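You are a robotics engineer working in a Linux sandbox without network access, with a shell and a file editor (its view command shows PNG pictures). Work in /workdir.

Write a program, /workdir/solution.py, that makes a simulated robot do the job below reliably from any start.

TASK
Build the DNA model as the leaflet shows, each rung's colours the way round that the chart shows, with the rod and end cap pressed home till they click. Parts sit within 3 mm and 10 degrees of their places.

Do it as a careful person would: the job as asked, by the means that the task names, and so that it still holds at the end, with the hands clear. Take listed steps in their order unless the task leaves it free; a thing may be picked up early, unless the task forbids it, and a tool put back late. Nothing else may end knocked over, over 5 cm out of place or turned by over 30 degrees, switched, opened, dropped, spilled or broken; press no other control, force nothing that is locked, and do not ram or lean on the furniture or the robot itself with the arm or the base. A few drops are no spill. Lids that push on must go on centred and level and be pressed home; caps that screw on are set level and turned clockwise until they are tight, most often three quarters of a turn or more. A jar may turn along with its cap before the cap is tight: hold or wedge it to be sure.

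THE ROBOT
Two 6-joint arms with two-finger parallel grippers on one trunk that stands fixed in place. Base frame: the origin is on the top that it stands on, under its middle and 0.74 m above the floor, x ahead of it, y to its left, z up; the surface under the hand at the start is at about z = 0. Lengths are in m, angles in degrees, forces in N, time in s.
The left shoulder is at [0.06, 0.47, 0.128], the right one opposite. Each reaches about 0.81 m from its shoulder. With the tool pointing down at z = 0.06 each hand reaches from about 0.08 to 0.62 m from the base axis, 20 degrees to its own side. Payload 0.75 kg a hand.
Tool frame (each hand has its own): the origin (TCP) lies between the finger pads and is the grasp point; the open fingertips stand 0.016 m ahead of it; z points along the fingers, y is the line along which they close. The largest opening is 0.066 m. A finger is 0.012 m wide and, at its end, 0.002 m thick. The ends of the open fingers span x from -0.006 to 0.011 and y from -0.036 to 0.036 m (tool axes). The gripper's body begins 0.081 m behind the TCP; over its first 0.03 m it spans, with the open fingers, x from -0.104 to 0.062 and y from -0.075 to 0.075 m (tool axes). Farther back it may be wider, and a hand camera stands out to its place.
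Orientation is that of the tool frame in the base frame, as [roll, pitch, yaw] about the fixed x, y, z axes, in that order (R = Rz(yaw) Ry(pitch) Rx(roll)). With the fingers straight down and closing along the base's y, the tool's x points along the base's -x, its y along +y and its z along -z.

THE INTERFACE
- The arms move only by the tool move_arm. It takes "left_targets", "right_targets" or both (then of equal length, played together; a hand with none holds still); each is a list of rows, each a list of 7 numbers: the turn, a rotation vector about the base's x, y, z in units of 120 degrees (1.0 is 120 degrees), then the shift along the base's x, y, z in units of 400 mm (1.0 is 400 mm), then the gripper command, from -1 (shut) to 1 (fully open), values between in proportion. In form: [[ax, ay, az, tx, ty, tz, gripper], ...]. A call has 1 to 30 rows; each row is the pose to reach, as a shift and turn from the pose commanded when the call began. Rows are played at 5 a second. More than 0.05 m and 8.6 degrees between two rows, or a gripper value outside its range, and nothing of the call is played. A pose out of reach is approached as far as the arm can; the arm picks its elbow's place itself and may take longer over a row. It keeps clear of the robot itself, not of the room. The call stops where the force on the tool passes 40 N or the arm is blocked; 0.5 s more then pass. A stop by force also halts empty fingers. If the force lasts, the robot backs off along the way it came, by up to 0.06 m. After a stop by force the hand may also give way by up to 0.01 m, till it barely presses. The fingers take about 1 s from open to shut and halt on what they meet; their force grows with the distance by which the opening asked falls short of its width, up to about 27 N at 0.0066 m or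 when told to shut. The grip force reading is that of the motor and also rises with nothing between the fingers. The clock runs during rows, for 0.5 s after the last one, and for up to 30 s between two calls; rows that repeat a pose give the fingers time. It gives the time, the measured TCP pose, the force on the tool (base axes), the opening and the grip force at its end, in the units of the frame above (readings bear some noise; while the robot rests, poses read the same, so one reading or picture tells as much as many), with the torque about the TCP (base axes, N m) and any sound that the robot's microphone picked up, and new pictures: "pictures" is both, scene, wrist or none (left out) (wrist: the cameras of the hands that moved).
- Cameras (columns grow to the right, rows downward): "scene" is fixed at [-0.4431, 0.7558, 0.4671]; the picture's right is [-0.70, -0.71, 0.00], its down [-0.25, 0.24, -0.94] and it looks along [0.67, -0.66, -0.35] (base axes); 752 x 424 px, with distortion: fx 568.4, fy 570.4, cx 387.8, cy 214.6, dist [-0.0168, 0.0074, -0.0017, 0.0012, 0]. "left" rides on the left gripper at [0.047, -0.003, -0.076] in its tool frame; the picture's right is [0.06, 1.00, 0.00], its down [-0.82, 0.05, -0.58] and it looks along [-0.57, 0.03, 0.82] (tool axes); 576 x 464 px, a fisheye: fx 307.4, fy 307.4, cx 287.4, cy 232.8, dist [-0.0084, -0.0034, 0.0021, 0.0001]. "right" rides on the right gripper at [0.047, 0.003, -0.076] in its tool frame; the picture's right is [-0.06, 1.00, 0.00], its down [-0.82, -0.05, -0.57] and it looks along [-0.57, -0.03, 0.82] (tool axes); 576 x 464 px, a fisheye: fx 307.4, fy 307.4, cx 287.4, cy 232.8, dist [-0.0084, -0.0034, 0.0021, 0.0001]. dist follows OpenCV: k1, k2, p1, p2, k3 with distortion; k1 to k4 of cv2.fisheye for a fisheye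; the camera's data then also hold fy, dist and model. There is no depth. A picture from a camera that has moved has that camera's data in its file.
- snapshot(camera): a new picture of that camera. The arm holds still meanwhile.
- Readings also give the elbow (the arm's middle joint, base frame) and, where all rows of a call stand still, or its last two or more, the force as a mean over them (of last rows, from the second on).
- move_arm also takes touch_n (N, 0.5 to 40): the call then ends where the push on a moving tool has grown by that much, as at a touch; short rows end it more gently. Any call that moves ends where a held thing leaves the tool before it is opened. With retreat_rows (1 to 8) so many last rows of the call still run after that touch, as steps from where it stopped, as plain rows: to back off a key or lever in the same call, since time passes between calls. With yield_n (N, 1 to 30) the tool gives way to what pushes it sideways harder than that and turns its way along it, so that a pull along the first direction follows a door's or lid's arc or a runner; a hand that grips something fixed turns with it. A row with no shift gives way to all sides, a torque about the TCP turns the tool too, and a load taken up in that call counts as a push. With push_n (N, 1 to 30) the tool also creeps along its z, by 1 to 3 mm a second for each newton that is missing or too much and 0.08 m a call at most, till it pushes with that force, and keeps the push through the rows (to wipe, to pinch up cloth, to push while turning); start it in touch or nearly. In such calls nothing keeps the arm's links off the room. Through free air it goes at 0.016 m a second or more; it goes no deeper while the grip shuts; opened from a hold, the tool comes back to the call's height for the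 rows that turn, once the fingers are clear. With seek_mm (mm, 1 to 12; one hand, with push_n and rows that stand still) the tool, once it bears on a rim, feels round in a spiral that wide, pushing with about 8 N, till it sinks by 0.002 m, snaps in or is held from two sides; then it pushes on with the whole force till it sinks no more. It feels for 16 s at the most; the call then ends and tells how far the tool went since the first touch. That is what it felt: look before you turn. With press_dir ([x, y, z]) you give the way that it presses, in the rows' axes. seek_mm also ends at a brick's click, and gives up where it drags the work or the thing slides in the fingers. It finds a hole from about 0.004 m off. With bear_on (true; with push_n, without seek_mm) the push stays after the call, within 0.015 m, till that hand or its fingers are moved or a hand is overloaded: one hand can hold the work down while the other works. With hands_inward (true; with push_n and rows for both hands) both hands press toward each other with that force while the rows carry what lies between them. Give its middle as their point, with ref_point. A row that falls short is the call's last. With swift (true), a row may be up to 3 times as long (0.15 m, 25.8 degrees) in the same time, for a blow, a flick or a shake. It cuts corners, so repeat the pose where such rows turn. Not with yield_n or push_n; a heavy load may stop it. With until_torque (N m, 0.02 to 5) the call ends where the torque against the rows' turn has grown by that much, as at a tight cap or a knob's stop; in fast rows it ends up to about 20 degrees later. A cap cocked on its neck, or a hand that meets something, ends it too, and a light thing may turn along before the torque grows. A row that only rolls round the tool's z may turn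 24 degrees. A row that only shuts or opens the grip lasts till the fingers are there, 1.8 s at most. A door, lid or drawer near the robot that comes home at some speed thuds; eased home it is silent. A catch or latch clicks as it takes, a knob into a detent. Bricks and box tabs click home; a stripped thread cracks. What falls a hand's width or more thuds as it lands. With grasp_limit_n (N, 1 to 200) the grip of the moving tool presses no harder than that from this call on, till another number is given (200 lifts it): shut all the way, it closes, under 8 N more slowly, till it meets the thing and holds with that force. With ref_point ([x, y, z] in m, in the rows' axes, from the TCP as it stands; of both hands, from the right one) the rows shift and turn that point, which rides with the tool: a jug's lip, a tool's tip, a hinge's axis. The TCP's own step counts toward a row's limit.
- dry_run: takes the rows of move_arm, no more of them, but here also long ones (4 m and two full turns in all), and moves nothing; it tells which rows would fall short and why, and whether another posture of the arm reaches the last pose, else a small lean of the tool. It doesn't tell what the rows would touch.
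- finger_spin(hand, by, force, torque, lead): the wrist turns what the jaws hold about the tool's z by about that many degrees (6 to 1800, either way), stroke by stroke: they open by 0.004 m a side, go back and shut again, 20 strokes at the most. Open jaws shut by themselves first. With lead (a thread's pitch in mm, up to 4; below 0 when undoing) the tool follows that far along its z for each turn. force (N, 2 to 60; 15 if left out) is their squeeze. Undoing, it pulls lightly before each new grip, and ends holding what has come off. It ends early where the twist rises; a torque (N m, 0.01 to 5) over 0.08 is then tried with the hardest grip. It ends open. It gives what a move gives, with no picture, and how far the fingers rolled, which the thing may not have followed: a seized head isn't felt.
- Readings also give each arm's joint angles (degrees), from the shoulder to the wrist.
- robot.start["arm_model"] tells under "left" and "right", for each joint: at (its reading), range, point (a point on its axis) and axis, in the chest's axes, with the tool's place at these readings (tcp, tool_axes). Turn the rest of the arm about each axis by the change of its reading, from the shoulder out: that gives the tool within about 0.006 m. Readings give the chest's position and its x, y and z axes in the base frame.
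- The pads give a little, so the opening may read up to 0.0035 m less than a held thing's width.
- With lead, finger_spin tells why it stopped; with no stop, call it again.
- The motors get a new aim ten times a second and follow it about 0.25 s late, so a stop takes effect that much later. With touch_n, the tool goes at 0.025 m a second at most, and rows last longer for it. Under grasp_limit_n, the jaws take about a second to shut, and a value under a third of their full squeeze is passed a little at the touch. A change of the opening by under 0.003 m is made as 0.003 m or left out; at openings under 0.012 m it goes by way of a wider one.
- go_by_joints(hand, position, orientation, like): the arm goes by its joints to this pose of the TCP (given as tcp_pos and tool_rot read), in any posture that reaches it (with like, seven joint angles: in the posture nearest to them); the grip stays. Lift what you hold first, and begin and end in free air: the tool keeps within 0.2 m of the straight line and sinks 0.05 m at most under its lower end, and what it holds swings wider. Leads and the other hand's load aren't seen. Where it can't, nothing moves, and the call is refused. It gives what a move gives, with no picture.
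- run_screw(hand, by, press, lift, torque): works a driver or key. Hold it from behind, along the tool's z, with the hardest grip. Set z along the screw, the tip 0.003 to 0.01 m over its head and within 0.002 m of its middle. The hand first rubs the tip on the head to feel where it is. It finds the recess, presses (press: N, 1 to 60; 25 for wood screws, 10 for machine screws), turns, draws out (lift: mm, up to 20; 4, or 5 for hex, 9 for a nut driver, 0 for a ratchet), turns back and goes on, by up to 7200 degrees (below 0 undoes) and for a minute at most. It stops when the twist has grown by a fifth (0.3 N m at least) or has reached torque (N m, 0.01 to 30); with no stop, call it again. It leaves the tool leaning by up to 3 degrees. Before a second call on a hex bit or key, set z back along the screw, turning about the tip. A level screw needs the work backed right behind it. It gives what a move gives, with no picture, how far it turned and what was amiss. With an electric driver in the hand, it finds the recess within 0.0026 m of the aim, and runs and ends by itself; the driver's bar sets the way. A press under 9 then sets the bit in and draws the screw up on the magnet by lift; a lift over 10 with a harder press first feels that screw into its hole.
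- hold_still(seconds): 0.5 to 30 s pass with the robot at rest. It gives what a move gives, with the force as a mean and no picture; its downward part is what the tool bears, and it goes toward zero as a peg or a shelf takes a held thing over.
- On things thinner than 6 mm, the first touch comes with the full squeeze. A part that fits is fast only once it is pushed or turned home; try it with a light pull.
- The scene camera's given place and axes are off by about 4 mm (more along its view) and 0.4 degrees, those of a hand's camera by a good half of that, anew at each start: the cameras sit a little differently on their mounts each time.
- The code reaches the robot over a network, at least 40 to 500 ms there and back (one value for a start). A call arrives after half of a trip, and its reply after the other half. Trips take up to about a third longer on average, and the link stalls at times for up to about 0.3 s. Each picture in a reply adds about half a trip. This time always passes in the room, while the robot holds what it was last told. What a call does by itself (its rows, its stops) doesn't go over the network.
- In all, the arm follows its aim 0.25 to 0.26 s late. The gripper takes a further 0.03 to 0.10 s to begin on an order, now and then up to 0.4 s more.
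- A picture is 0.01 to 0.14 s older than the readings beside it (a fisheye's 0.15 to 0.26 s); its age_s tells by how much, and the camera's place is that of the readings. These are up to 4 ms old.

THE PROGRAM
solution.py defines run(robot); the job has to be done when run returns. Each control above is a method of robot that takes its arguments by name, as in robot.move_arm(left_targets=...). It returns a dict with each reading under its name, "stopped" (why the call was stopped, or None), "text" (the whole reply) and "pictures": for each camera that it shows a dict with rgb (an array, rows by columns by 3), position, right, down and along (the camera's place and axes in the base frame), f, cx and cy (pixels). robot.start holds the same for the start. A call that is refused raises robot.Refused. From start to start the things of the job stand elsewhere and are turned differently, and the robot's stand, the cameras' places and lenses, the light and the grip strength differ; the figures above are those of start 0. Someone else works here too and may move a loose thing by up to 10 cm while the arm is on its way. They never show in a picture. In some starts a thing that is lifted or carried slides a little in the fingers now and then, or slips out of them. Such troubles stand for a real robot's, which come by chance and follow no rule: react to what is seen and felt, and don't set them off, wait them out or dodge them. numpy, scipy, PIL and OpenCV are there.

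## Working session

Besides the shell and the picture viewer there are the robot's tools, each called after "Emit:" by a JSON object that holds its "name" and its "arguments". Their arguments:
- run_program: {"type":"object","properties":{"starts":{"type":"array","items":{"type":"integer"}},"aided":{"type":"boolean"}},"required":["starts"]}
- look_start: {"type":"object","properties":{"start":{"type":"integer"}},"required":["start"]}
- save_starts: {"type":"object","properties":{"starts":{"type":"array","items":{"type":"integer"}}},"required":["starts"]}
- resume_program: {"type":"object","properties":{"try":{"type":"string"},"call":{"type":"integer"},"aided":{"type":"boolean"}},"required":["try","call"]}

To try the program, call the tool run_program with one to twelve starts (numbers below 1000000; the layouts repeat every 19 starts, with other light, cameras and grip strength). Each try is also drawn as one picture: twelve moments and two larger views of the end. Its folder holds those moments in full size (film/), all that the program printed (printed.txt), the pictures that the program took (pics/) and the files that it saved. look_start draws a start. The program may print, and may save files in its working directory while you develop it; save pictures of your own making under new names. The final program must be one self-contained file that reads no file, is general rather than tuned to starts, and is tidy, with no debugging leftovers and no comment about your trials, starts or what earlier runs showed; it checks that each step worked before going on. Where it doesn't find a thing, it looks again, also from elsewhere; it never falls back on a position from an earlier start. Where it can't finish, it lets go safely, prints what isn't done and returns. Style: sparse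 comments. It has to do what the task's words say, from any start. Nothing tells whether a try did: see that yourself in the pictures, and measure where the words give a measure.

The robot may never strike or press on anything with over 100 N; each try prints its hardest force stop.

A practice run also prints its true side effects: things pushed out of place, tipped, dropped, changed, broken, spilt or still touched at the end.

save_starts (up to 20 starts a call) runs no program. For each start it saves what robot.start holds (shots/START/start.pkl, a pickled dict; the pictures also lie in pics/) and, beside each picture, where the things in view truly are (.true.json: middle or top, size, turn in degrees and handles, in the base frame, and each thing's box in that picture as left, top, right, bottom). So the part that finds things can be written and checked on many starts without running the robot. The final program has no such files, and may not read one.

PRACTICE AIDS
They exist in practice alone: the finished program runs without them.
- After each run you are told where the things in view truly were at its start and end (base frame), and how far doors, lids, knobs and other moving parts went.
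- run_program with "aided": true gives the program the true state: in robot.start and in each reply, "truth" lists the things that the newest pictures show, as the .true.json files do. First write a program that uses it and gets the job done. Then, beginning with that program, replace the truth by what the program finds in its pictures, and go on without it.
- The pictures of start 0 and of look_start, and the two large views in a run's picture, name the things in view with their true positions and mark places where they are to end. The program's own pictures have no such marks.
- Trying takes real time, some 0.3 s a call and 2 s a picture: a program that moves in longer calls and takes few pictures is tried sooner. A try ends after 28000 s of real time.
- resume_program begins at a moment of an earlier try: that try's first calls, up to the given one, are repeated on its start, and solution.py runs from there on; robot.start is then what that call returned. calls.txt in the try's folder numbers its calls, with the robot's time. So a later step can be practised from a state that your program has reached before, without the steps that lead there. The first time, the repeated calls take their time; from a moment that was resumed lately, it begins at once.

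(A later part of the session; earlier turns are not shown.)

View /tmp/a.jpg

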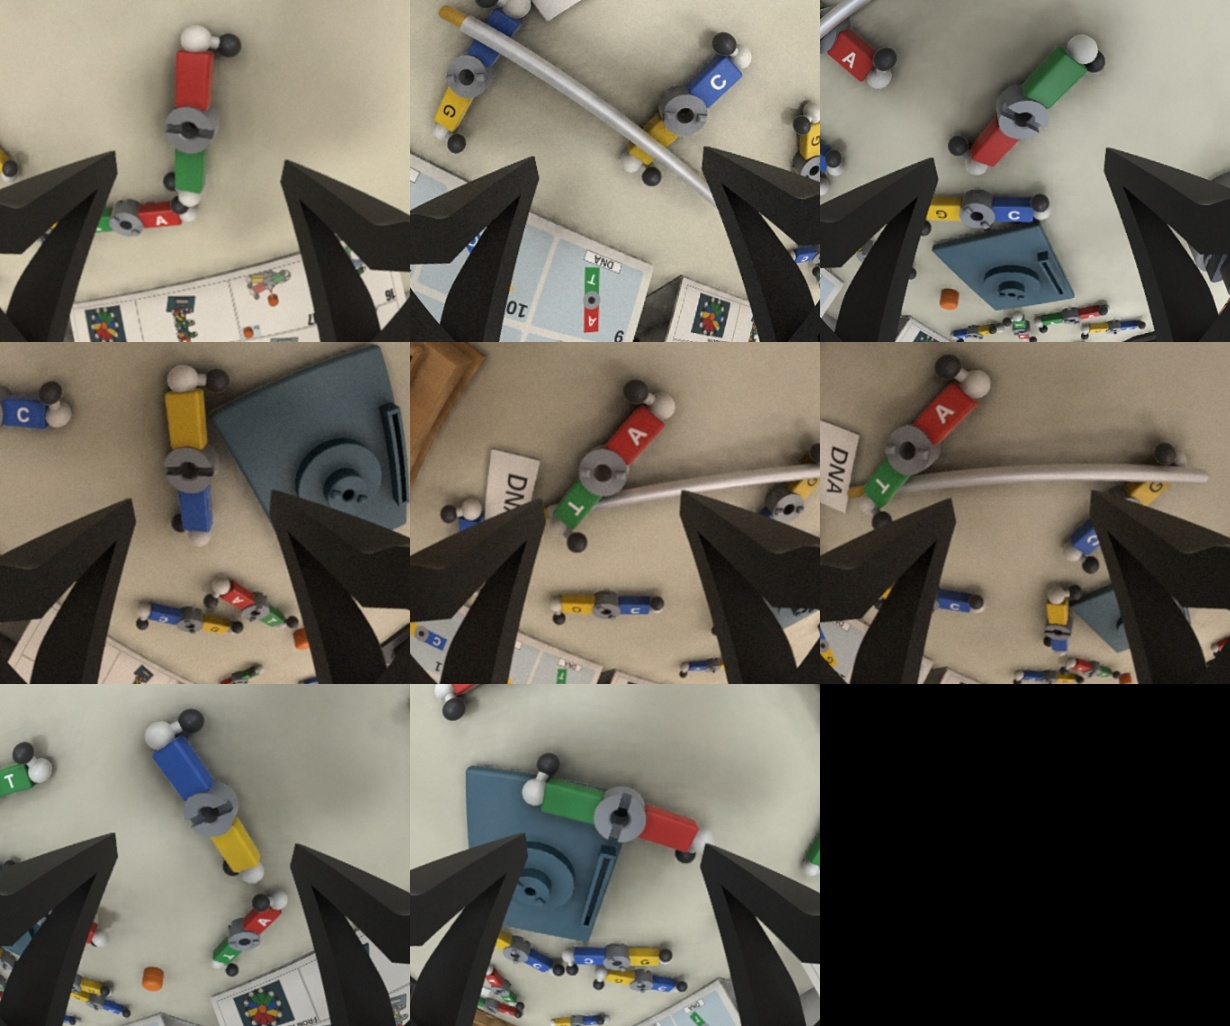

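```bash
cd /workdir; wc -l src/*.py; cat dev/mk.sh dev/build.sh; ls dev; cat src/a_geom.py src/b_parts.py
```

```text
  181 src/a_geom.py
  136 src/b_parts.py
  286 src/c_vision.py
  141 src/d_calib.py
  145 src/e_room.py
  157 src/f_arm.py
  218 src/g_plan.py
  373 src/h_task.py
 1637 total
#!/bin/bash
# usage: mk.sh STOP [RESUME_FILE] ; builds the development solution
cd /workdir; dev/build.sh
{ cat dev/sol.py dev/tail.py; [ -f dev/extra.py ] && cat dev/extra.py; echo "STOP, RESUME, STATES = ${1:-99}, '${2:+/workdir/runs/$2}', True"; } > solution.py
python -c "import ast;ast.parse(open('/workdir/solution.py').read())"
#!/bin/bash
cd /workdir; cat src/[a-z]_*.py > dev/sol.py
arm1.py
ba0.py
ba1.py
base0.py
build.sh
cam.py
exp1.py
exp2.py
kfit.py
kin.py
lay.py
mk.sh
ov.py
probe.py
probe2.py
probe3.py
probe_drop.py
q.py
rec.py
sol.py
st.py
sub.py
t_aim.py
t_cal.py
t_dyn.py
t_dyn2.py
t_dyn3.py
t_plan.py
t_plate.py
t_shape.py
t_spot.py
t_teeth.py
t_top.py
tail.py
util.py
vis.py
"""Builds the DNA model: name plate, rod, spacer, twelve rungs and end cap."""
from contextlib import suppress
from copy import copy

import cv2
import numpy as np
from scipy import ndimage
from scipy.spatial.transform import Rotation

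MM, DEG = 1e-3, np.pi / 180
SIDES = {'left': 1, 'right': -1}


class Trouble(Exception):
    """A step did not work."""


# ---------------------------------------------------------------- poses and kinematics

def rx(a):
    c, s = np.cos(a), np.sin(a)
    return np.array([[1, 0, 0], [0, c, -s], [0, s, c]])


def ry(a):
    c, s = np.cos(a), np.sin(a)
    return np.array([[c, 0, s], [0, 1, 0], [-s, 0, c]])


def rz(a):
    c, s = np.cos(a), np.sin(a)
    return np.array([[c, -s, 0], [s, c, 0], [0, 0, 1]])


def pose(R=np.eye(3), p=(0, 0, 0)):
    T = np.eye(4)
    T[:3, :3], T[:3, 3] = R, p
    return T


def shift(x=0., y=0., z=0.):
    return pose(p=(x, y, z))


def turn(a):
    return pose(rz(a))


def inv(T):
    return pose(T[:3, :3].T, -T[:3, :3].T @ T[:3, 3])


def twist(x):
    return pose(cv2.Rodrigues(np.array(x[3:], float))[0], x[:3])


def untwist(T):
    return np.r_[T[:3, 3], Rotation.from_matrix(T[:3, :3]).as_rotvec()]


def move(T, P):
    return np.asarray(P) @ T[:3, :3].T + T[:3, 3]


def norm(v):
    return np.linalg.norm(v, axis=-1)


def unit(v):
    return v / np.maximum(norm(v), 1e-12)[..., None]


def wrap(a, period=2 * np.pi):
    return (a + period / 2) % period - period / 2


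def yaw(T):
    return np.arctan2(T[1, 0], T[0, 0])


def tilt(T):
    return np.arccos(min(T[2, 2], 1))


def level(T):
    return pose(rz(yaw(T)), T[:3, 3])


def apart(A, B):
    return norm(A[:3, 3] - B[:3, 3]), np.arccos(np.clip(((A[:3, :3] * B[:3, :3]).sum() - 1) / 2, -1, 1))


def between(A, B, f):
    R = Rotation.from_rotvec(untwist(B @ inv(A))[3:] * f).as_matrix()
    return pose(R @ A[:3, :3], A[:3, 3] + f * (B[:3, 3] - A[:3, 3]))


def hand(heading, pitch, p, camera_up=True):
    """Tool pose that points along the heading and so far below level, closing level."""
    R = rz(heading) @ ry(pitch + np.pi / 2)
    return pose(R @ rz(np.pi) if camera_up else R, p)


UPPER_ARM, FOREARM, WRIST = np.array([.05955, 0, .3]), .3, .1997
Q_LOW = np.array([-170, -95, 20, -170, 12, -171]) * DEG
Q_HIGH = np.array([170, 67, 164, 170, 122, 171]) * DEG


def shoulder(side):
    return np.array([.06, .47 * SIDES[side], .128])


def chain(side, q):
    """Joint places, joint axes and tool pose."""
    R1 = rz(q[0])
    R2 = R1 @ ry(q[1])
    R3 = R2 @ ry(q[2])
    R5 = R3 @ rz(q[3]) @ ry(q[4])
    top = shoulder(side)
    elbow = top + R2 @ UPPER_ARM
    wrist = elbow + R3[:, 2] * FOREARM
    places = np.array([top, top, elbow, wrist, wrist, wrist])
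    axes = np.array([R1[:, 2], R2[:, 1], R3[:, 1], R3[:, 2], R5[:, 1], R5[:, 2]])
    return places, axes, pose(R5 @ rz(q[5]), wrist + R5[:, 2] * WRIST)


def fk(side, q):
    return chain(side, q)[2]


def ik(side, T):
    """Elbow-up joint angles; a pose beyond reach gives a stretched elbow."""
    w = T[:3, 3] - T[:3, 2] * WRIST - shoulder(side)
    upper, crank = norm(UPPER_ARM), np.arctan2(UPPER_ARM[0], UPPER_ARM[2])
    bend = np.arccos(np.clip((w @ w - upper ** 2 - FOREARM ** 2) / (2 * upper * FOREARM), -1, 1))
    q0, q2 = np.arctan2(w[1], w[0]), bend + crank
    q1 = np.arctan2(norm(w[:2]), w[2]) - np.arctan2(FOREARM * np.sin(bend), upper + FOREARM * np.cos(bend)) - crank
    M = (rz(q0) @ ry(q1 + q2)).T @ T[:3, :3]
    return np.array([q0, q1, q2, np.arctan2(M[1, 2], M[0, 2]), np.arccos(np.clip(M[2, 2], -1, 1)),
                     np.arctan2(M[2, 1], -M[2, 0])])


def from_base(q):
    """How much nearer to its own arm's base the robot lets the hand come."""
    w = move(fk('left', q), [(0, s * y, z) for s in (1, -1) for y, z in ((.025, 0), (.05, -.09))]) - shoulder('left')
    return norm(np.c_[w[:, :2], np.maximum(w[:, 2], 0)]).min() - .13


def gravity(side, q):
    """Rough torque of the arm's own weight on each joint."""
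    places, axes, T = chain(side, q)
    centres = np.array([(places[1] + places[2]) / 2, (places[2] + places[3]) / 2, move(T, (-.01, 0, -.12))])
    weights = np.array([8., 7, 8]) * (np.arange(3) >= np.array([0, 0, 1, 2, 2, 2])[:, None])
    arm = weights @ centres - weights.sum(1)[:, None] * places
    return axes[:, 1] * arm[:, 0] - axes[:, 0] * arm[:, 1]


class Geometry:
    """Where tool and camera truly are for given readings: joint offsets, sag and the camera's mount."""

    def __init__(self, side, mount):
        self.side, self.nominal = side, mount
        self.guess = np.r_[[0] * 6, 0, .05 * DEG, .25 * DEG, .5 * DEG, [0] * 6]
        self.spread = np.r_[np.array([1, 1, 1, 3, 2, 3, .1, .2, .5, .6]) * DEG, 2 * MM, 2 * MM, 4 * MM, [.3 * DEG] * 3]
        self.x = self.guess.copy()

    def error(self, q, x):
        return x[:6] + np.r_[0, x[6:10], 0] * gravity(self.side, q)

    def true(self, q):
        return q + self.error(q, self.x)

    def read(self, q):
        return q - self.error(q - self.x[:6], self.x)

    def mount(self):
        return self.nominal @ twist(self.x[10:])

    def camera(self, q, change=0):
        x = self.x + change
        return fk(self.side, q + self.error(q, x)) @ self.nominal @ twist(x[10:])


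# ---------------------------------------------------------------- the parts

# The chart, lowest rung first: its kind, and where its red or yellow end points on the foot.
CHART = [('red', 0), ('red', 216), ('yellow', 72), ('yellow', 288), ('yellow', 324), ('red', 180),
         ('yellow', 216), ('red', 72), ('red', 108), ('yellow', 144), ('yellow', 0), ('red', 36)]
PAIRS = {'red': 'green', 'yellow': 'blue'}

# Colours relative to the table's.
TINT = dict(red=(.88, .24, .25), green=(.22, .58, .33), blue=(.22, .36, .95), yellow=(1.08, .87, .15),
            hub=(.62, .64, .78), hole=(.1, .1, .12), white=(1.1, 1.1, 1.2), dark=(.26, .27, .32),
            foot=(.32, .46, .63), orange=(.92, .42, .15), steel=(.75, .77, .9), wood=(.85, .62, .42),
            slab=(.6, .43, .28), brass=(.9, .72, .3), card=(1.1, 1.1, 1.25), shade=(.17, .18, .21))


def solids(*items):
    """Boxes (two corners), upright cylinders (radius, bottom, top) and balls (centre, radius), given in mm."""
    return [(form, np.array(size) * MM, tint) for form, size, tint in items]


def rung_shape(kind):
    shape = solids(('cylinder', (14, 0, 16), 'hub'), ('cylinder', (5.3, 16, 16.01), 'hole'))
    for s, tint in ((1, kind), (-1, PAIRS[kind])):
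        lo, hi = sorted((s * 11, s * 44))
        shape += solids(('box', (lo, -8.8, 1, hi, 8.8, 13.3), tint), ('ball', (s * 50, 0, 8, 8), 'white'),
                        ('ball', (s * 47.55, s * 15.5, 16, 6.9), 'dark'))
    return shape


SHAPES = dict(
    red=rung_shape('red'), yellow=rung_shape('yellow'),
    foot=solids(('box', (-75.3, -55.3, 0, 75.3, 55.3, 8), 'foot'), ('cylinder', (30, 8, 17.6), 'foot'),
                ('cylinder', (14, 17.6, 28), 'foot'), ('cylinder', (4.5, 28, 28.01), 'hole'),
                ('box', (-39, -51.7, 8, 39, -41.5, 19.3), 'foot'), ('box', (-36, -48.8, 19.3, 36, -44.3, 19.31), 'hole')),
    spacer=solids(('cylinder', (14, 0, 16), 'dark'), ('cylinder', (5.3, 16, 16.01), 'hole')),
    cap=solids(('cylinder', (11.9, 0, 19), 'orange'), ('cylinder', (10.2, 19, 22), 'orange')),
    holder=solids(('box', (-75, -30, 0, 75, 30, 5), 'slab'), ('box', (-70, -25, 5, 70, 25, 26.3), 'wood'),
                  ('box', (-65, -4, 26.3, 9, 4, 34), 'wood')),
    plate=solids(('box', (-35, -1.5, 0, 35, 1.5, 34), 'card')),
    rod=solids(('cylinder', (3.9, 1, 18), 'brass'), ('cylinder', (5, 18, 243), 'steel')))
TEETH = solids(*[('box', (s * 10 - h, -h, 16, s * 10 + h, h, top), tint) for s in (1, -1)
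                 for h, top, tint in ((2.7, 18.2, 'shade'), (1.4, 20, 'dark'))])
TEETH_TURN = 126 * DEG
LOOSE, ROUND, CLICKING = ('red', 'yellow', 'spacer', 'cap'), ('spacer', 'cap', 'rod'), ('rod', 'cap')
IN_HOLDER = dict(plate=shift(-28 * MM, 0, 26 * MM), rod=shift(45 * MM, 0, 8 * MM))
ON_FOOT = dict(plate=shift(0, -46.5 * MM, 11 * MM), rod=shift(z=12 * MM), spacer=turn(-36 * DEG) @ shift(z=30 * MM),
               cap=shift(z=243 * MM))
FIRST_RUNG, RISE, ROD_TOP = 46 * MM, 16 * MM, 255 * MM


class Thing:
    def __init__(self, kind, T):
        self.kind, self.T, self.shape = kind, T, SHAPES[kind]

    @property
    def p(self):
        return self.T[:3, 3]


def hit(form, size, eye, rays):
    """Distance along each ray to a solid, and how much the face that it meets is lit from above."""
    with np.errstate(all='ignore'):
        if form == 'ball':
            w = eye - size[:3]
            b = rays @ w
            near = -b - np.sqrt(b * b - w @ w + size[3] ** 2)
            return np.where(near > 0, near, np.inf), np.full(len(rays), .6)
        if form == 'box':
            a, b = (size[:3] - eye) / rays, (size[3:] - eye) / rays
            enter = np.minimum(a, b)
            near, far, flat = enter.max(1), np.maximum(a, b).min(1), enter.argmax(1) == 2
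        else:
            A, B = (rays[:, :2] ** 2).sum(1), rays[:, :2] @ eye[:2]
            root = np.sqrt(B * B - A * (eye[:2] @ eye[:2] - size[0] ** 2))
            a, b = (size[1] - eye[2]) / rays[:, 2], (size[2] - eye[2]) / rays[:, 2]
            near = np.maximum((-B - root) / A, np.minimum(a, b))
            far = np.minimum((-B + root) / A, np.maximum(a, b))
            flat = np.minimum(a, b) > (-B - root) / A
        return np.where((near <= far) & (near > 0), near, np.inf), (flat & (rays[:, 2] < 0)) * 1.


def cast(things, eye, rays):
    """Depth and expected colour along rays from one point."""
    depth, colour = np.full(len(rays), np.inf), np.ones((len(rays), 3))
    for thing in things:
        w = thing.p - eye
        some = np.flatnonzero(w @ w - (rays @ w) ** 2 < (.25 if thing.kind == 'rod' else .1) ** 2)
        if not len(some):
            continue
        own_eye, own_rays = -w @ thing.T[:3, :3], rays[some] @ thing.T[:3, :3]
        for form, size, tint in thing.shape:
            t, lit = hit(form, size, own_eye, own_rays)
            front = t < depth[some]
            depth[some[front]] = t[front]
            colour[some[front]] = np.array(TINT[tint]) * (1 if thing.kind == 'cap' else .6 + .4 * lit[front, None])
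    return depth, colour


def outline(shape, eye):
    """Points on the edges of a shape as seen from the eye, with their directions."""
    points, ways = [], []
    X, Y, Z = np.eye(3)

    def line(a, b, upright=False):
        length = norm(b - a) / MM
        n = int(np.clip(length / 2.5, 3, 90 if upright else 36)) if length > 1 else 0
        points.append(a + (b - a) * ((np.arange(n) + 1) / (n + 1))[:, None])
        ways.append(np.tile(unit(b - a), (n, 1)))

    def ring(centre, u, v, radius, n):
        a = np.arange(n)[:, None] * 2 * np.pi / n
        points.append(centre + radius * (u * np.cos(a) + v * np.sin(a)))
        ways.append(v * np.cos(a) - u * np.sin(a))

    for form, size, tint in shape:
        if tint == 'white':
            continue
        if form == 'ball':
            w = eye - size[:3]
            k, u = size[3] ** 2 / (w @ w), unit(np.cross(w, (.1, .2, 1)))
            ring(size[:3] + k * w, u, unit(np.cross(w, u)), size[3] * np.sqrt(1 - k), 20)
        elif form == 'cylinder':
            for z in size[2:] if tint == 'hole' else size[1:]:
                ring(z * Z, X, Y, size[0], 20 if size[0] < 8 * MM else 36)
            for s in (1, -1):
                a = np.arctan2(eye[1], eye[0]) + s * np.arccos(min(1, size[0] / norm(eye[:2])))
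                p = size[0] * (X * np.cos(a) + Y * np.sin(a))
                line(p + size[1] * Z, p + size[2] * Z, True)
        else:
            corners = size.reshape(2, 3)
            for i, j, k in np.ndindex(3, 2, 2):
                a = corners[np.roll((0, j, k), i), range(3)]
                if tint != 'hole' or a[2] == size[5]:
                    line(a, a + np.eye(3)[i] * (size[i + 3] - size[i]))
    return np.vstack(points), np.vstack(ways)
```

```bash
cd /workdir; cat src/c_vision.py src/d_calib.py
```

```text
# ---------------------------------------------------------------- pictures

# Corners of one finger's hull, y from its inner face.
FINGER = np.array([(s * x, y, z) for s in (1, -1) for x, y, z in (
    (5.3, 0, 16), (5.3, 2, 16), (23, 20, -34), (29, 1, -52), (31, 20, -56), (24, 2, -90), (24, 20, -90))]) * MM
FINGER[:, 0] += 2.6 * MM
CIRCLE = np.array([(np.cos(a), np.sin(a), 0) for a in np.arange(16) * np.pi / 8])


def picture_pose(picture):
    u, _, v = np.linalg.svd(np.array([picture['right'], picture['down'], picture['along']]).T)
    return pose(u @ v, picture['position'])


class View:
    """A hand camera's picture with its place."""

    def __init__(self, picture, geometry, opening):
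        self.geometry, self.opening = geometry, opening
        self.q = ik(geometry.side, picture_pose(picture) @ inv(geometry.nominal))
        self.play = np.zeros(6)
        self.focal = np.array([picture['f'], picture['fy']])
        self.centre, self.lens = np.array([picture['cx'], picture['cy']]), np.array(picture['dist'])
        self.rgb = picture['rgb'].astype(np.float32)
        self.linear = (self.rgb / 255) ** 2.2
        self.prepare()

    def prepare(self):
        self.T = self.geometry.camera(self.q) @ twist(self.play)
        self.free = self.open_area()
        self.table = self.table_colour()
        self.masks = self.colour_masks()

    @property
    def eye(self):
        return self.T[:3, 3]

    def stretch(self, t):
        return np.polyval(np.r_[self.lens[3::-1], 1], t * t)

    def pixel(self, Q):
        r = np.maximum(norm(Q[..., :2]), 1e-12)
        t = np.arctan2(r, Q[..., 2])
        return self.centre + self.focal * Q[..., :2] * (t * self.stretch(t) / r)[..., None]

    def project(self, P):
        return self.pixel(move(inv(self.T), P))

    def ray(self, uv):
        x = (np.asarray(uv, float) - self.centre) / self.focal
        t = r = np.maximum(norm(x), 1e-9)
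        for _ in range(3):
            t = r / self.stretch(t)
        return np.concatenate([x * (np.sin(t) / r)[..., None], np.cos(t)[..., None]], -1) @ self.T[:3, :3].T

    def on_level(self, uv, z):
        d = self.ray(uv)
        return self.eye + d * ((z - self.eye[2]) / np.minimum(d[..., 2], -1e-3))[..., None]

    @staticmethod
    def sample(image, uv):
        grid = np.asarray(uv, np.float32).reshape(-1, uv.shape[-2], 2)
        return cv2.remap(image, grid, None, cv2.INTER_LINEAR).reshape(uv.shape[:-1] + image.shape[2:])

    def shows(self, P):
        return self.sample(self.free, self.project(P)) > .99

    def open_area(self):
        """The part of the picture that the fingers leave free."""
        rows, cols = np.indices(self.rgb.shape[:2])
        fingers = np.zeros(rows.shape, np.uint8)
        f = np.linspace(0, 1, 12)[:, None, None, None]
        for s in (1, -1):
            Q = move(inv(self.geometry.mount()), (FINGER + (0, self.opening / 2, 0)) * (1, s, 1))
            uv = self.pixel(Q[:, None] * f + Q * (1 - f)).reshape(-1, 2)
            cv2.fillConvexPoly(fingers, cv2.convexHull(np.round(uv).astype(np.int32)), 1)
        free = (fingers == 0) & (np.hypot(cols - self.centre[0], rows - self.centre[1]) < 328) & (rows < 440)
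        return cv2.erode(free.astype(np.float32), np.ones((7, 7)), borderValue=0)

    def table_colour(self):
        uv = np.mgrid[4:self.rgb.shape[1]:8, 4:self.rgb.shape[0]:8].reshape(2, -1).T
        uv = uv[self.free[uv[:, 1], uv[:, 0]] > 0]
        P, colours = self.on_level(uv, 0), self.rgb[uv[:, 1], uv[:, 0]]
        inside = (np.abs(P[:, 0] - .24) < .19) & (np.abs(P[:, 1]) < .55)
        colours = colours[inside] if inside.sum() > 60 else colours
        return np.median(colours[colours[:, 1] >= np.percentile(colours[:, 1], 40)], 0)

    def colour_masks(self):
        soft = cv2.GaussianBlur(self.rgb, (0, 0), .8) / (self.table * np.float32([.97, 1, 1.12]))
        h, s, v = cv2.split(cv2.cvtColor(soft, cv2.COLOR_RGB2HSV))
        found = dict(red=(s > .28) & ((h < 12) | (h > 340)), green=(s > .2) & (h > 105) & (h < 160),
                     blue=(s > .28) & (h > 213) & (h < 245), yellow=(s > .42) & (h > 39) & (h < 60),
                     foot=(s > .14) & (h > 185) & (h < 213) & (v < .85), dark=(v < .58) & (s < .22),
                     orange=(s > .36) & (h > 13) & (h < 28), wood=(s > .3) & (h > 26) & (h < 38),
                     bare=(s > .08) & (s < .26) & (h > 36) & (h < 62) & (v > .55))
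        return {name: mask.astype(np.uint8) * (self.free > 0) for name, mask in found.items()}

    def share(self, colour, P):
        """How many of the points in sight have a colour; None where most are out of sight."""
        seen = self.shows(P)
        return self.sample(self.masks[colour], self.project(P))[seen].mean() if seen.mean() > .6 else None

    def blobs(self, colour, z, least, most):
        """Whole patches of a colour within a range of areas (square mm): outline at height z and middle pixel."""
        inner = cv2.erode(self.free, np.ones((3, 3)))
        for contour in cv2.findContours(self.masks[colour], cv2.RETR_EXTERNAL, cv2.CHAIN_APPROX_NONE)[0]:
            uv, moments = contour[:, 0], cv2.moments(cv2.convexHull(contour))
            if moments['m00'] > 25 and inner[uv[:, 1], uv[:, 0]].mean() > .9:
                rim = self.on_level(uv, z)[:, :2].astype(np.float32)
                if least < cv2.contourArea(cv2.convexHull(rim)) / MM ** 2 < most:
                    yield rim, np.array([moments['m10'], moments['m01']]) / moments['m00']

    def spot(self):
        """Loose parts on the table, roughly placed, each with points of it and their pixels."""
        found = []
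        for kind, other in PAIRS.items():
            ends = [[uv for _, uv in self.blobs(c, 9 * MM, 230, 1300)] for c in (kind, other)]
            for pair in (np.array([u, v]) for u in ends[0] for v in ends[1]):
                A, B = self.on_level(pair, 9 * MM)
                T = pose(rz(np.arctan2(*(A - B)[1::-1])), (A + B) / 2 * (1, 1, 0))
                if 46 * MM < norm(A - B) < 66 * MM and self.has_beads(T, norm(A - B) / (56 * MM)):
                    found.append((Thing(kind, T), np.array([(28, 0, 9), (-28, 0, 9)]) * MM, pair))
        for kind, colour, z, least, most in (('spacer', 'dark', 8, 500, 1250), ('cap', 'orange', 11, 330, 1150)):
            for rim, uv in self.blobs(colour, z * MM, least, most):
                p, (width, length) = self.on_level(uv, z * MM), np.sort(cv2.minAreaRect(rim)[1])
                solid = cv2.contourArea(rim) > .85 * cv2.contourArea(cv2.convexHull(rim))
                alone = (self.share('bare', p + CIRCLE * (length / 2 + 6 * MM)) or 0) > .5
                if solid and alone and width > 20 * MM and length < 1.8 * width:
                    found.append((Thing(kind, shift(*p[:2])), np.array([(0, 0, z * MM)]), uv[None]))
        return [f for f in found if -.1 < f[0].p[0] < .62 and abs(f[0].p[1]) < .65]

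    def has_beads(self, T, scale):
        """Tells a real rung from a printed one or a chance pair by its hole and dark beads."""
        beads = (move(T, np.array([s * 47.5 * scale, s * 15.5 * scale, 16]) * MM + 3 * MM * CIRCLE) for s in (1, -1))
        shares = [share for share in (self.share('dark', bead) for bead in beads) if share is not None]
        return min(shares, default=0) > .25 and (self.share('dark', move(T, (0, 0, .014) + .004 * CIRCLE)) or 0) > .1

    def lacks(self, thing):
        """Whether a loose part's place is in plain sight and the part is not there."""
        marks = {'spacer': [('dark', 0)], 'cap': [('orange', 0)]}.get(thing.kind) or [(thing.kind, 28), (PAIRS[thing.kind], -28)]
        spots = [(colour, move(thing.T, np.array([x, 0, 11]) * MM + 6 * MM * CIRCLE)) for colour, x in marks]
        return any((self.share('bare', P) or 0) > .6 for _, P in spots)

    def mismatch(self, scene, centre, radius):
        """How unlike the picture a scene looks round a point."""
        across = np.mgrid[-1:1:60j, -1:1:60j, :1].reshape(3, -1).T
        P = centre + radius * across[norm(across) < 1] @ self.T[:3, :3].T
        P = P[self.shows(P)]
        if not len(P):
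            return 1
        seen = self.sample(self.rgb, self.project(P)) / self.table
        d = np.log((seen + .1) / (cast(scene, self.eye, unit(P - self.eye))[1] + .1))
        light = d.mean(1)
        return np.minimum(norm(d - light[:, None]) + .5 * np.abs(light), .5).mean()

    def edges(self, thing, scene, reach):
        """Matches a thing's outline: its points, their normals and pixels in the picture, weights, number sought."""
        P, ways = outline(thing.shape, move(inv(thing.T), self.eye))
        W = move(thing.T, P)
        uv = self.project(W)
        t = unit(self.project(move(thing.T, P + 1e-4 * ways)) - uv)
        n = t[:, ::-1] * (1, -1)
        rays = self.ray(uv + np.array([0, 1.2, -1.2, 2.8, -2.8])[:, None, None] * n).reshape(-1, 3)
        depth, colour = cast(scene, self.eye, rays)
        colour = colour.reshape(5, -1, 3)
        step = (colour[1] - colour[2]) * self.table
        size = norm(step)
        good = (depth[:len(P)] > norm(W - self.eye) - 1.2 * MM) & (size > .07 * norm(self.table)) & self.shows(W)
        good &= norm(colour[1] - colour[3]) + norm(colour[2] - colour[4]) < .05
        P, uv, t, n, step, size = (a[good] for a in (P, uv, t, n, step, size))
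        if not len(P):
            return P, n, uv, size, 0

        def profile(image, s):
            across = uv[:, None] + n[:, None] * s[..., None]
            return sum(self.sample(image, across + k * t[:, None]) for k in (-1, 0, 1)) / 3

        s = np.arange(-reach - 1.5, reach + 1.6, .5)
        values = profile(self.rgb, s)
        slope, s = values[:, 4:] - values[:, :-4], s[2:-2]
        g = np.einsum('nsc,nc->ns', slope, unit(step))
        g *= np.clip(g / (norm(slope) + 1e-6), 0, 1) ** 2
        peaks = (g[:, 1:-1] >= g[:, :-2]) & (g[:, 1:-1] >= g[:, 2:])
        score = np.minimum(g[:, 1:-1], .6 * size[:, None]) * (1 - .5 * (s[1:-1] / reach) ** 2) * peaks
        best = score.argmax(1) + 1
        a, b, c = (g[np.arange(len(P)), best + k] for k in (-1, 0, 1))
        offset = s[best] + np.clip(.25 * (a - c) / np.minimum(a - 2 * b + c, -1e-6), -.5, .5)
        # Blur acts on light, not on pixel values: the edge lies where the light is halfway.
        light = profile(self.linear, offset[:, None] + np.linspace(-2.5, 2.5, 11))
        light -= light[:, :2].mean(1, keepdims=True)
        span = light[:, -2:].mean(1)
        risen = np.einsum('nsc,nc->n', light[:, 1:-1], span) / 9 / (norm(span) ** 2 + 1e-9)
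        offset += np.clip((.5 - risen) * 4.5, -1, 1)
        found = uv + n * offset[:, None]
        good = (score.max(1) > 0) & (b > np.maximum(.15 * size, 3)) & (self.sample(self.free, found) > .5)
        return P[good], n[good], found[good], np.clip(b / 25, .3, 1)[good], len(P)

    def misfit(self, T, P, n, found):
        """Pixel errors of points on a thing at T, and their slopes for a small motion in the camera's frame."""
        Q = move(inv(self.T) @ T, P)
        uv = self.pixel(Q)
        g = ((self.pixel(Q + 1e-6 * np.eye(3)[:, None]) - uv) * n).sum(-1).T / 1e-6
        return ((uv - found) * n).sum(1), np.c_[g, np.cross(Q, g)]


def carry_over(T):
    """Turns a small motion in a thing's frame into one in the frame that T is given in."""
    R = T[:3, :3]
    return np.block([[R, np.cross(T[:3, 3], R.T).T], [np.zeros((3, 3)), R]])


def put(group, T):
    """Moves things as one body so that the first comes to T."""
    motion = T @ np.linalg.inv(group[0].T)
    for thing in group:
        thing.T = motion @ thing.T


def fit(views, group, scene, spread, reaches=(10, 7, 4, 2.5, 2), frame=None):
    """Moves things as one body onto their outlines. Gives the share of edges that match, and their number."""
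    lead, scene = group[0], [t for t in scene if t not in group] + group
    start = frame = lead.T if frame is None else frame
    within = inv(frame) @ lead.T
    prior = np.diag((spread * np.r_[[1] * 5, .001 if lead.kind in ROUND else 1]) ** -2)
    for reach in reaches:
        links = [(v, t, *v.edges(t, scene, reach)) for v in views for t in group if t.kind != 'rod' or t is lead]
        for _ in range(4):
            H, b, matched = prior.copy(), prior @ untwist(inv(start) @ frame), 0
            for view, thing, P, n, found, weight, _ in links:
                r, J = view.misfit(thing.T, P, n, found)
                J = J @ carry_over(inv(view.T) @ frame)
                weight = weight / (1 + (r / (.2 * reach + .3)) ** 2)
                H, b = H + J.T @ (J * weight[:, None]), b + J.T @ (weight * r)
                matched += int((np.abs(r) < 1.2).sum())
            frame = frame @ twist(-np.linalg.solve(H, b))
            put(group, frame @ within)
    return matched / max(sum(link[-1] for link in links), 1), matched


def find_teeth(view, spacer, scene):
    """Turns the spacer to where its two teeth show. Tells whether they show clearly."""
    P = np.dstack([*np.mgrid[-13:13.1:.4, -13:13.1:.4], np.full((66, 66), 16)]) * MM
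    ring, P = np.abs(norm(P[..., :2]) - 9.7 * MM) < 3.1 * MM, move(spacer.T, P)
    rays = unit(P - view.eye).reshape(-1, 3)
    ring &= cast([t for t in scene if t is not spacer], view.eye, rays)[0].reshape(ring.shape) > norm(P - view.eye)

    def detail(image):
        soft = [cv2.GaussianBlur(image * ring, (0, 0), s) / (cv2.GaussianBlur(ring * 1., (0, 0), s) + 1e-9) for s in (1, 6)]
        return unit((soft[0] - soft[1])[ring])

    seen = detail(np.log(view.sample(view.rgb, view.project(P)).mean(2) + 5.))
    model, angles, scores = Thing('spacer', spacer.T), np.arange(-90, 90, 2) * DEG, []
    model.shape = model.shape[:1] + TEETH
    for a in angles:
        model.T = spacer.T @ turn(a + TEETH_TURN)
        scores.append(seen @ detail(cast([model], view.eye, rays)[1][:, 1].reshape(ring.shape)))
    k = np.argmax(scores)
    clear = scores[k] > np.roll(scores, -k)[12:-11].max() + .12
    print('   teeth', round(angles[k] / DEG), round(scores[k], 2), round(np.roll(scores, -k)[12:-11].max(), 2)) #dbg
    if clear:
        spacer.T = spacer.T @ turn(angles[k])
    return clear


def find_top(view, top, scene):
    """How far the rod's upper end is from a point, by contrast of any kind along its outline; None if unseen."""
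    Z, a = np.array([0, 0, 1]), np.arctan2(*(view.eye - top)[1::-1])
    ring, drop = CIRCLE @ rz(a).T, np.linspace(4, 44, 12)[:, None] * MM * Z
    flanks = [rz(a + s * np.arccos(5 * MM / norm((view.eye - top)[:2])))[:, 0] * 5 * MM - drop for s in (1, -1)]
    P = top + np.vstack([2.95 * MM * ring, 5 * MM * ring[4:13] - 2.2 * MM * Z, *flanks])
    ways = np.vstack([np.cross(ring, Z), np.cross(ring[4:13], Z), [Z] * 24])
    weight = view.shows(P) * (cast(scene, view.eye, unit(P - view.eye))[0] > norm(P - view.eye))
    weight = weight * np.repeat((1, 1.5, .7), (16, 9, 24))
    t = unit(view.project(P + 1e-4 * ways) - view.project(P))
    offsets = np.mgrid[-7:7.1:.25, -7:7.1:.25, :1].reshape(3, -1).T * MM
    uv, soft = view.project(P + offsets[:, None]), cv2.GaussianBlur(view.rgb, (0, 0), .6)
    across, along = (norm(view.sample(soft, uv + d) - view.sample(soft, uv - d)) for d in (t[:, ::-1] * (1, -1), t))
    edge = np.maximum(across - along, 0)
    score = edge / (edge + .07 * norm(view.table)) @ weight / max(weight.sum(), 25)
    score = cv2.GaussianBlur(score.reshape(57, 57), (0, 0), 1).ravel()
    best = offsets[score.argmax()]
    rival = score[norm(offsets - best) > 2 * MM].max()
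    print('   top', (best / MM)[:2], round(score.max(), 2), round(rival, 2), (weight > 0).sum()) #dbg
    return best if score.max() > max(.25, 1.25 * rival) else None


# ---------------------------------------------------------------- self-calibration

PLAY = np.r_[[.3 * MM] * 3, [.08 * DEG] * 3]


def adjust(links, softness, steps=3):
    """Fits the arms' geometry and the things' places on the table to matched points in many views."""
    views, things = (list(dict.fromkeys(link[k] for link in links)) for k in (0, 1))
    geometries = list(dict.fromkeys(view.geometry for view in views))
    sizes = [16] * len(geometries) + [6] * len(views) + [3] * len(things)
    slots = dict(zip(geometries + views + things, np.split(np.arange(sum(sizes)), np.cumsum(sizes))))
    prior = np.concatenate([g.spread for g in geometries] + [PLAY] * len(views) + [(.1, .1, 1)] * len(things)) ** -2
    for _ in range(steps):
        state = np.concatenate([g.x - g.guess for g in geometries] + [v.play for v in views] + [np.zeros(3 * len(things))])
        H, b = np.diag(prior), prior * state
        slopes = {}
        for view in views:
            C = view.geometry.camera(view.q)
            slopes[view] = np.array([untwist(inv(view.geometry.camera(view.q, d)) @ C) for d in np.eye(16) * 1e-5]).T / 1e-5
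        for view, thing, P, n, found, weight in links:
            r, J = view.misfit(thing.T, P, n, found)
            J = np.c_[J @ slopes[view], -J, J @ carry_over(inv(view.T) @ thing.T)[:, (0, 1, 5)]]
            weight = weight / (1 + (r / softness) ** 2)
            at = np.r_[slots[view.geometry], slots[view], slots[thing]]
            H[np.ix_(at, at)] += J.T @ (J * weight[:, None])
            b[at] += J.T @ (weight * r)
        x = -np.linalg.solve(H, b)
        for geometry in geometries:
            geometry.x = geometry.x + x[slots[geometry]]
        for view in views:
            view.play = view.play + x[slots[view]]
            view.T = view.geometry.camera(view.q) @ twist(view.play)
        for thing in things:
            dx, dy, da = x[slots[thing]]
            thing.T = thing.T @ pose(rz(da), (dx, dy, 0))


def alike(a, b, distance, angle=15 * DEG):
    """Whether two sightings may be one thing."""
    turned = abs(wrap(yaw(a.T) - yaw(b.T), 2 * np.pi if a.kind in PAIRS else np.pi))
    return a.kind == b.kind and norm(a.p - b.p) < distance and (turned < angle or a.kind in ('spacer', 'cap'))


def pair_up(new, known, motions, distance):
    """Of several motions takes the one that lays most new things on known ones, and gives those pairs."""
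    best, best_score = {}, 0
    for M, cost in motions:
        pairs, score = {}, -cost
        for thing in new:
            moved = Thing(thing.kind, M @ thing.T)
            near = [k for k in known if alike(moved, k, distance)]
            if near:
                pairs[thing] = min(near, key=lambda k: norm(k.p - moved.p))
                score += 1 - .5 * norm(pairs[thing].p - moved.p) / distance
        if score > best_score:
            best, best_score = pairs, score
    return best


def chart_one_side(views):
    """Strings one arm's views together by the things that they share."""
    things, links = [], []
    for view in views:
        view.prepare()
        sightings = view.spot()
        new = [s[0] for s in sightings]
        steps = [k.p - t.p for t in new for k in things if alike(t, k, .05)] + [np.zeros(3)]
        pairs = pair_up(new, things, [(shift(*d), norm(d) / .07) for d in steps], .022)
        for thing, P, uv in sightings:
            if thing not in pairs:
                things.append(thing)
            weight = np.full(2 * len(P), .3 if thing.kind in PAIRS else .03)
            links.append((view, pairs.get(thing, thing), P.repeat(2, 0), np.tile(np.eye(2), (len(P), 1)), uv.repeat(2, 0), weight))
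        for softness in (20, 4) if links else ():
            adjust(links, softness, 2)
    return links


def find_mount(views):
    """Places a camera on its hand by the corners of the open fingertips."""
    view, geometry = views[0], views[0].geometry
    light = np.max([v.linear[..., 1] / (v.table[1] / 255) ** 2.2 for v in views], 0)
    tips = move(inv(geometry.nominal), [(8 * MM, s * view.opening / 2, 16 * MM) for s in (-1, 1)])
    corners = []
    for s, guess in zip((-1, 1), view.pixel(tips)):
        grid = guess + np.mgrid[-24:24:.25, -24:24:.25].transpose(1, 2, 0)
        patch = view.sample(light, grid)
        dark = grid[patch < np.percentile(patch, (3, 60)).mean()]
        reach = dark @ (-s * .6, -.8)
        corners.append(dark[reach > reach.max() - .3].mean(0))
    x = np.zeros(3)
    for _ in range(4):
        error = (view.pixel(tips - x) - corners).ravel()
        slope = np.array([(view.pixel(tips - x - d) - corners).ravel() - error for d in np.eye(3) * 1e-5]).T / 1e-5
        x -= np.linalg.lstsq(slope, error, rcond=None)[0]
    if np.abs(error).max() < 1.5 and norm(x) < 12 * MM:
        geometry.guess[10:13] = geometry.x[10:13] = x
        geometry.spread[10:13] = .5 * MM


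def calibrate_roughly(views):
    """Finds both arms' geometry from where the parts appear in the survey pictures. Gives the parts."""
    left, right = (chart_one_side([v for v in views if v.geometry.side == side]) for side in SIDES)
    if not left or not right:
        raise Trouble('no parts in sight')

    def swing(side, a):
        return shift(*shoulder(side)) @ turn(a) @ shift(*-shoulder(side))

    angles = np.arange(-6, 6.1, 1.5) * DEG
    motions = [(swing('left', -a) @ swing('right', b), np.hypot(a, b) * 5) for a in angles for b in angles]
    pairs = pair_up(*(list(dict.fromkeys(link[1] for link in links)) for links in (right, left)), motions, .02)
    links = left + [(view, pairs.get(thing, thing), *rest) for view, thing, *rest in right]
    for softness in (40, 10, 3):
        adjust(links, softness)
    things = []
    for _, thing, *_ in links:
        if not any(alike(thing, other, .02) for other in things):
            things.append(thing)
    for view in views:
        view.prepare()
    return things


def calibrate_finely(views, things):
    for reach in (5, 3, 2):
        links = []
        for view in views:
            for thing in things:
                if thing.kind in (*PAIRS, 'foot') and norm(thing.p - view.eye) < .48 and view.shows(move(thing.T, SPAN)).any():
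                    *match, sought = view.edges(thing, things, reach)
                    r = view.misfit(thing.T, *match[:3])[0]
                    if (np.abs(r) < .6 * reach).sum() > max(.5 * sought, 12):
                        links.append((view, thing, *match[:3], match[3] * min(1, 30 / len(r)) ** .5))
        adjust(links, .15 * reach + .3)
    print('calibration', len(links), np.median(np.abs(np.concatenate([l[0].misfit(l[1].T, *l[2:5])[0] for l in links])))) #dbg


SPAN = np.array([(-40, 0, 10), (0, 0, 10), (40, 0, 10)]) * MM
```

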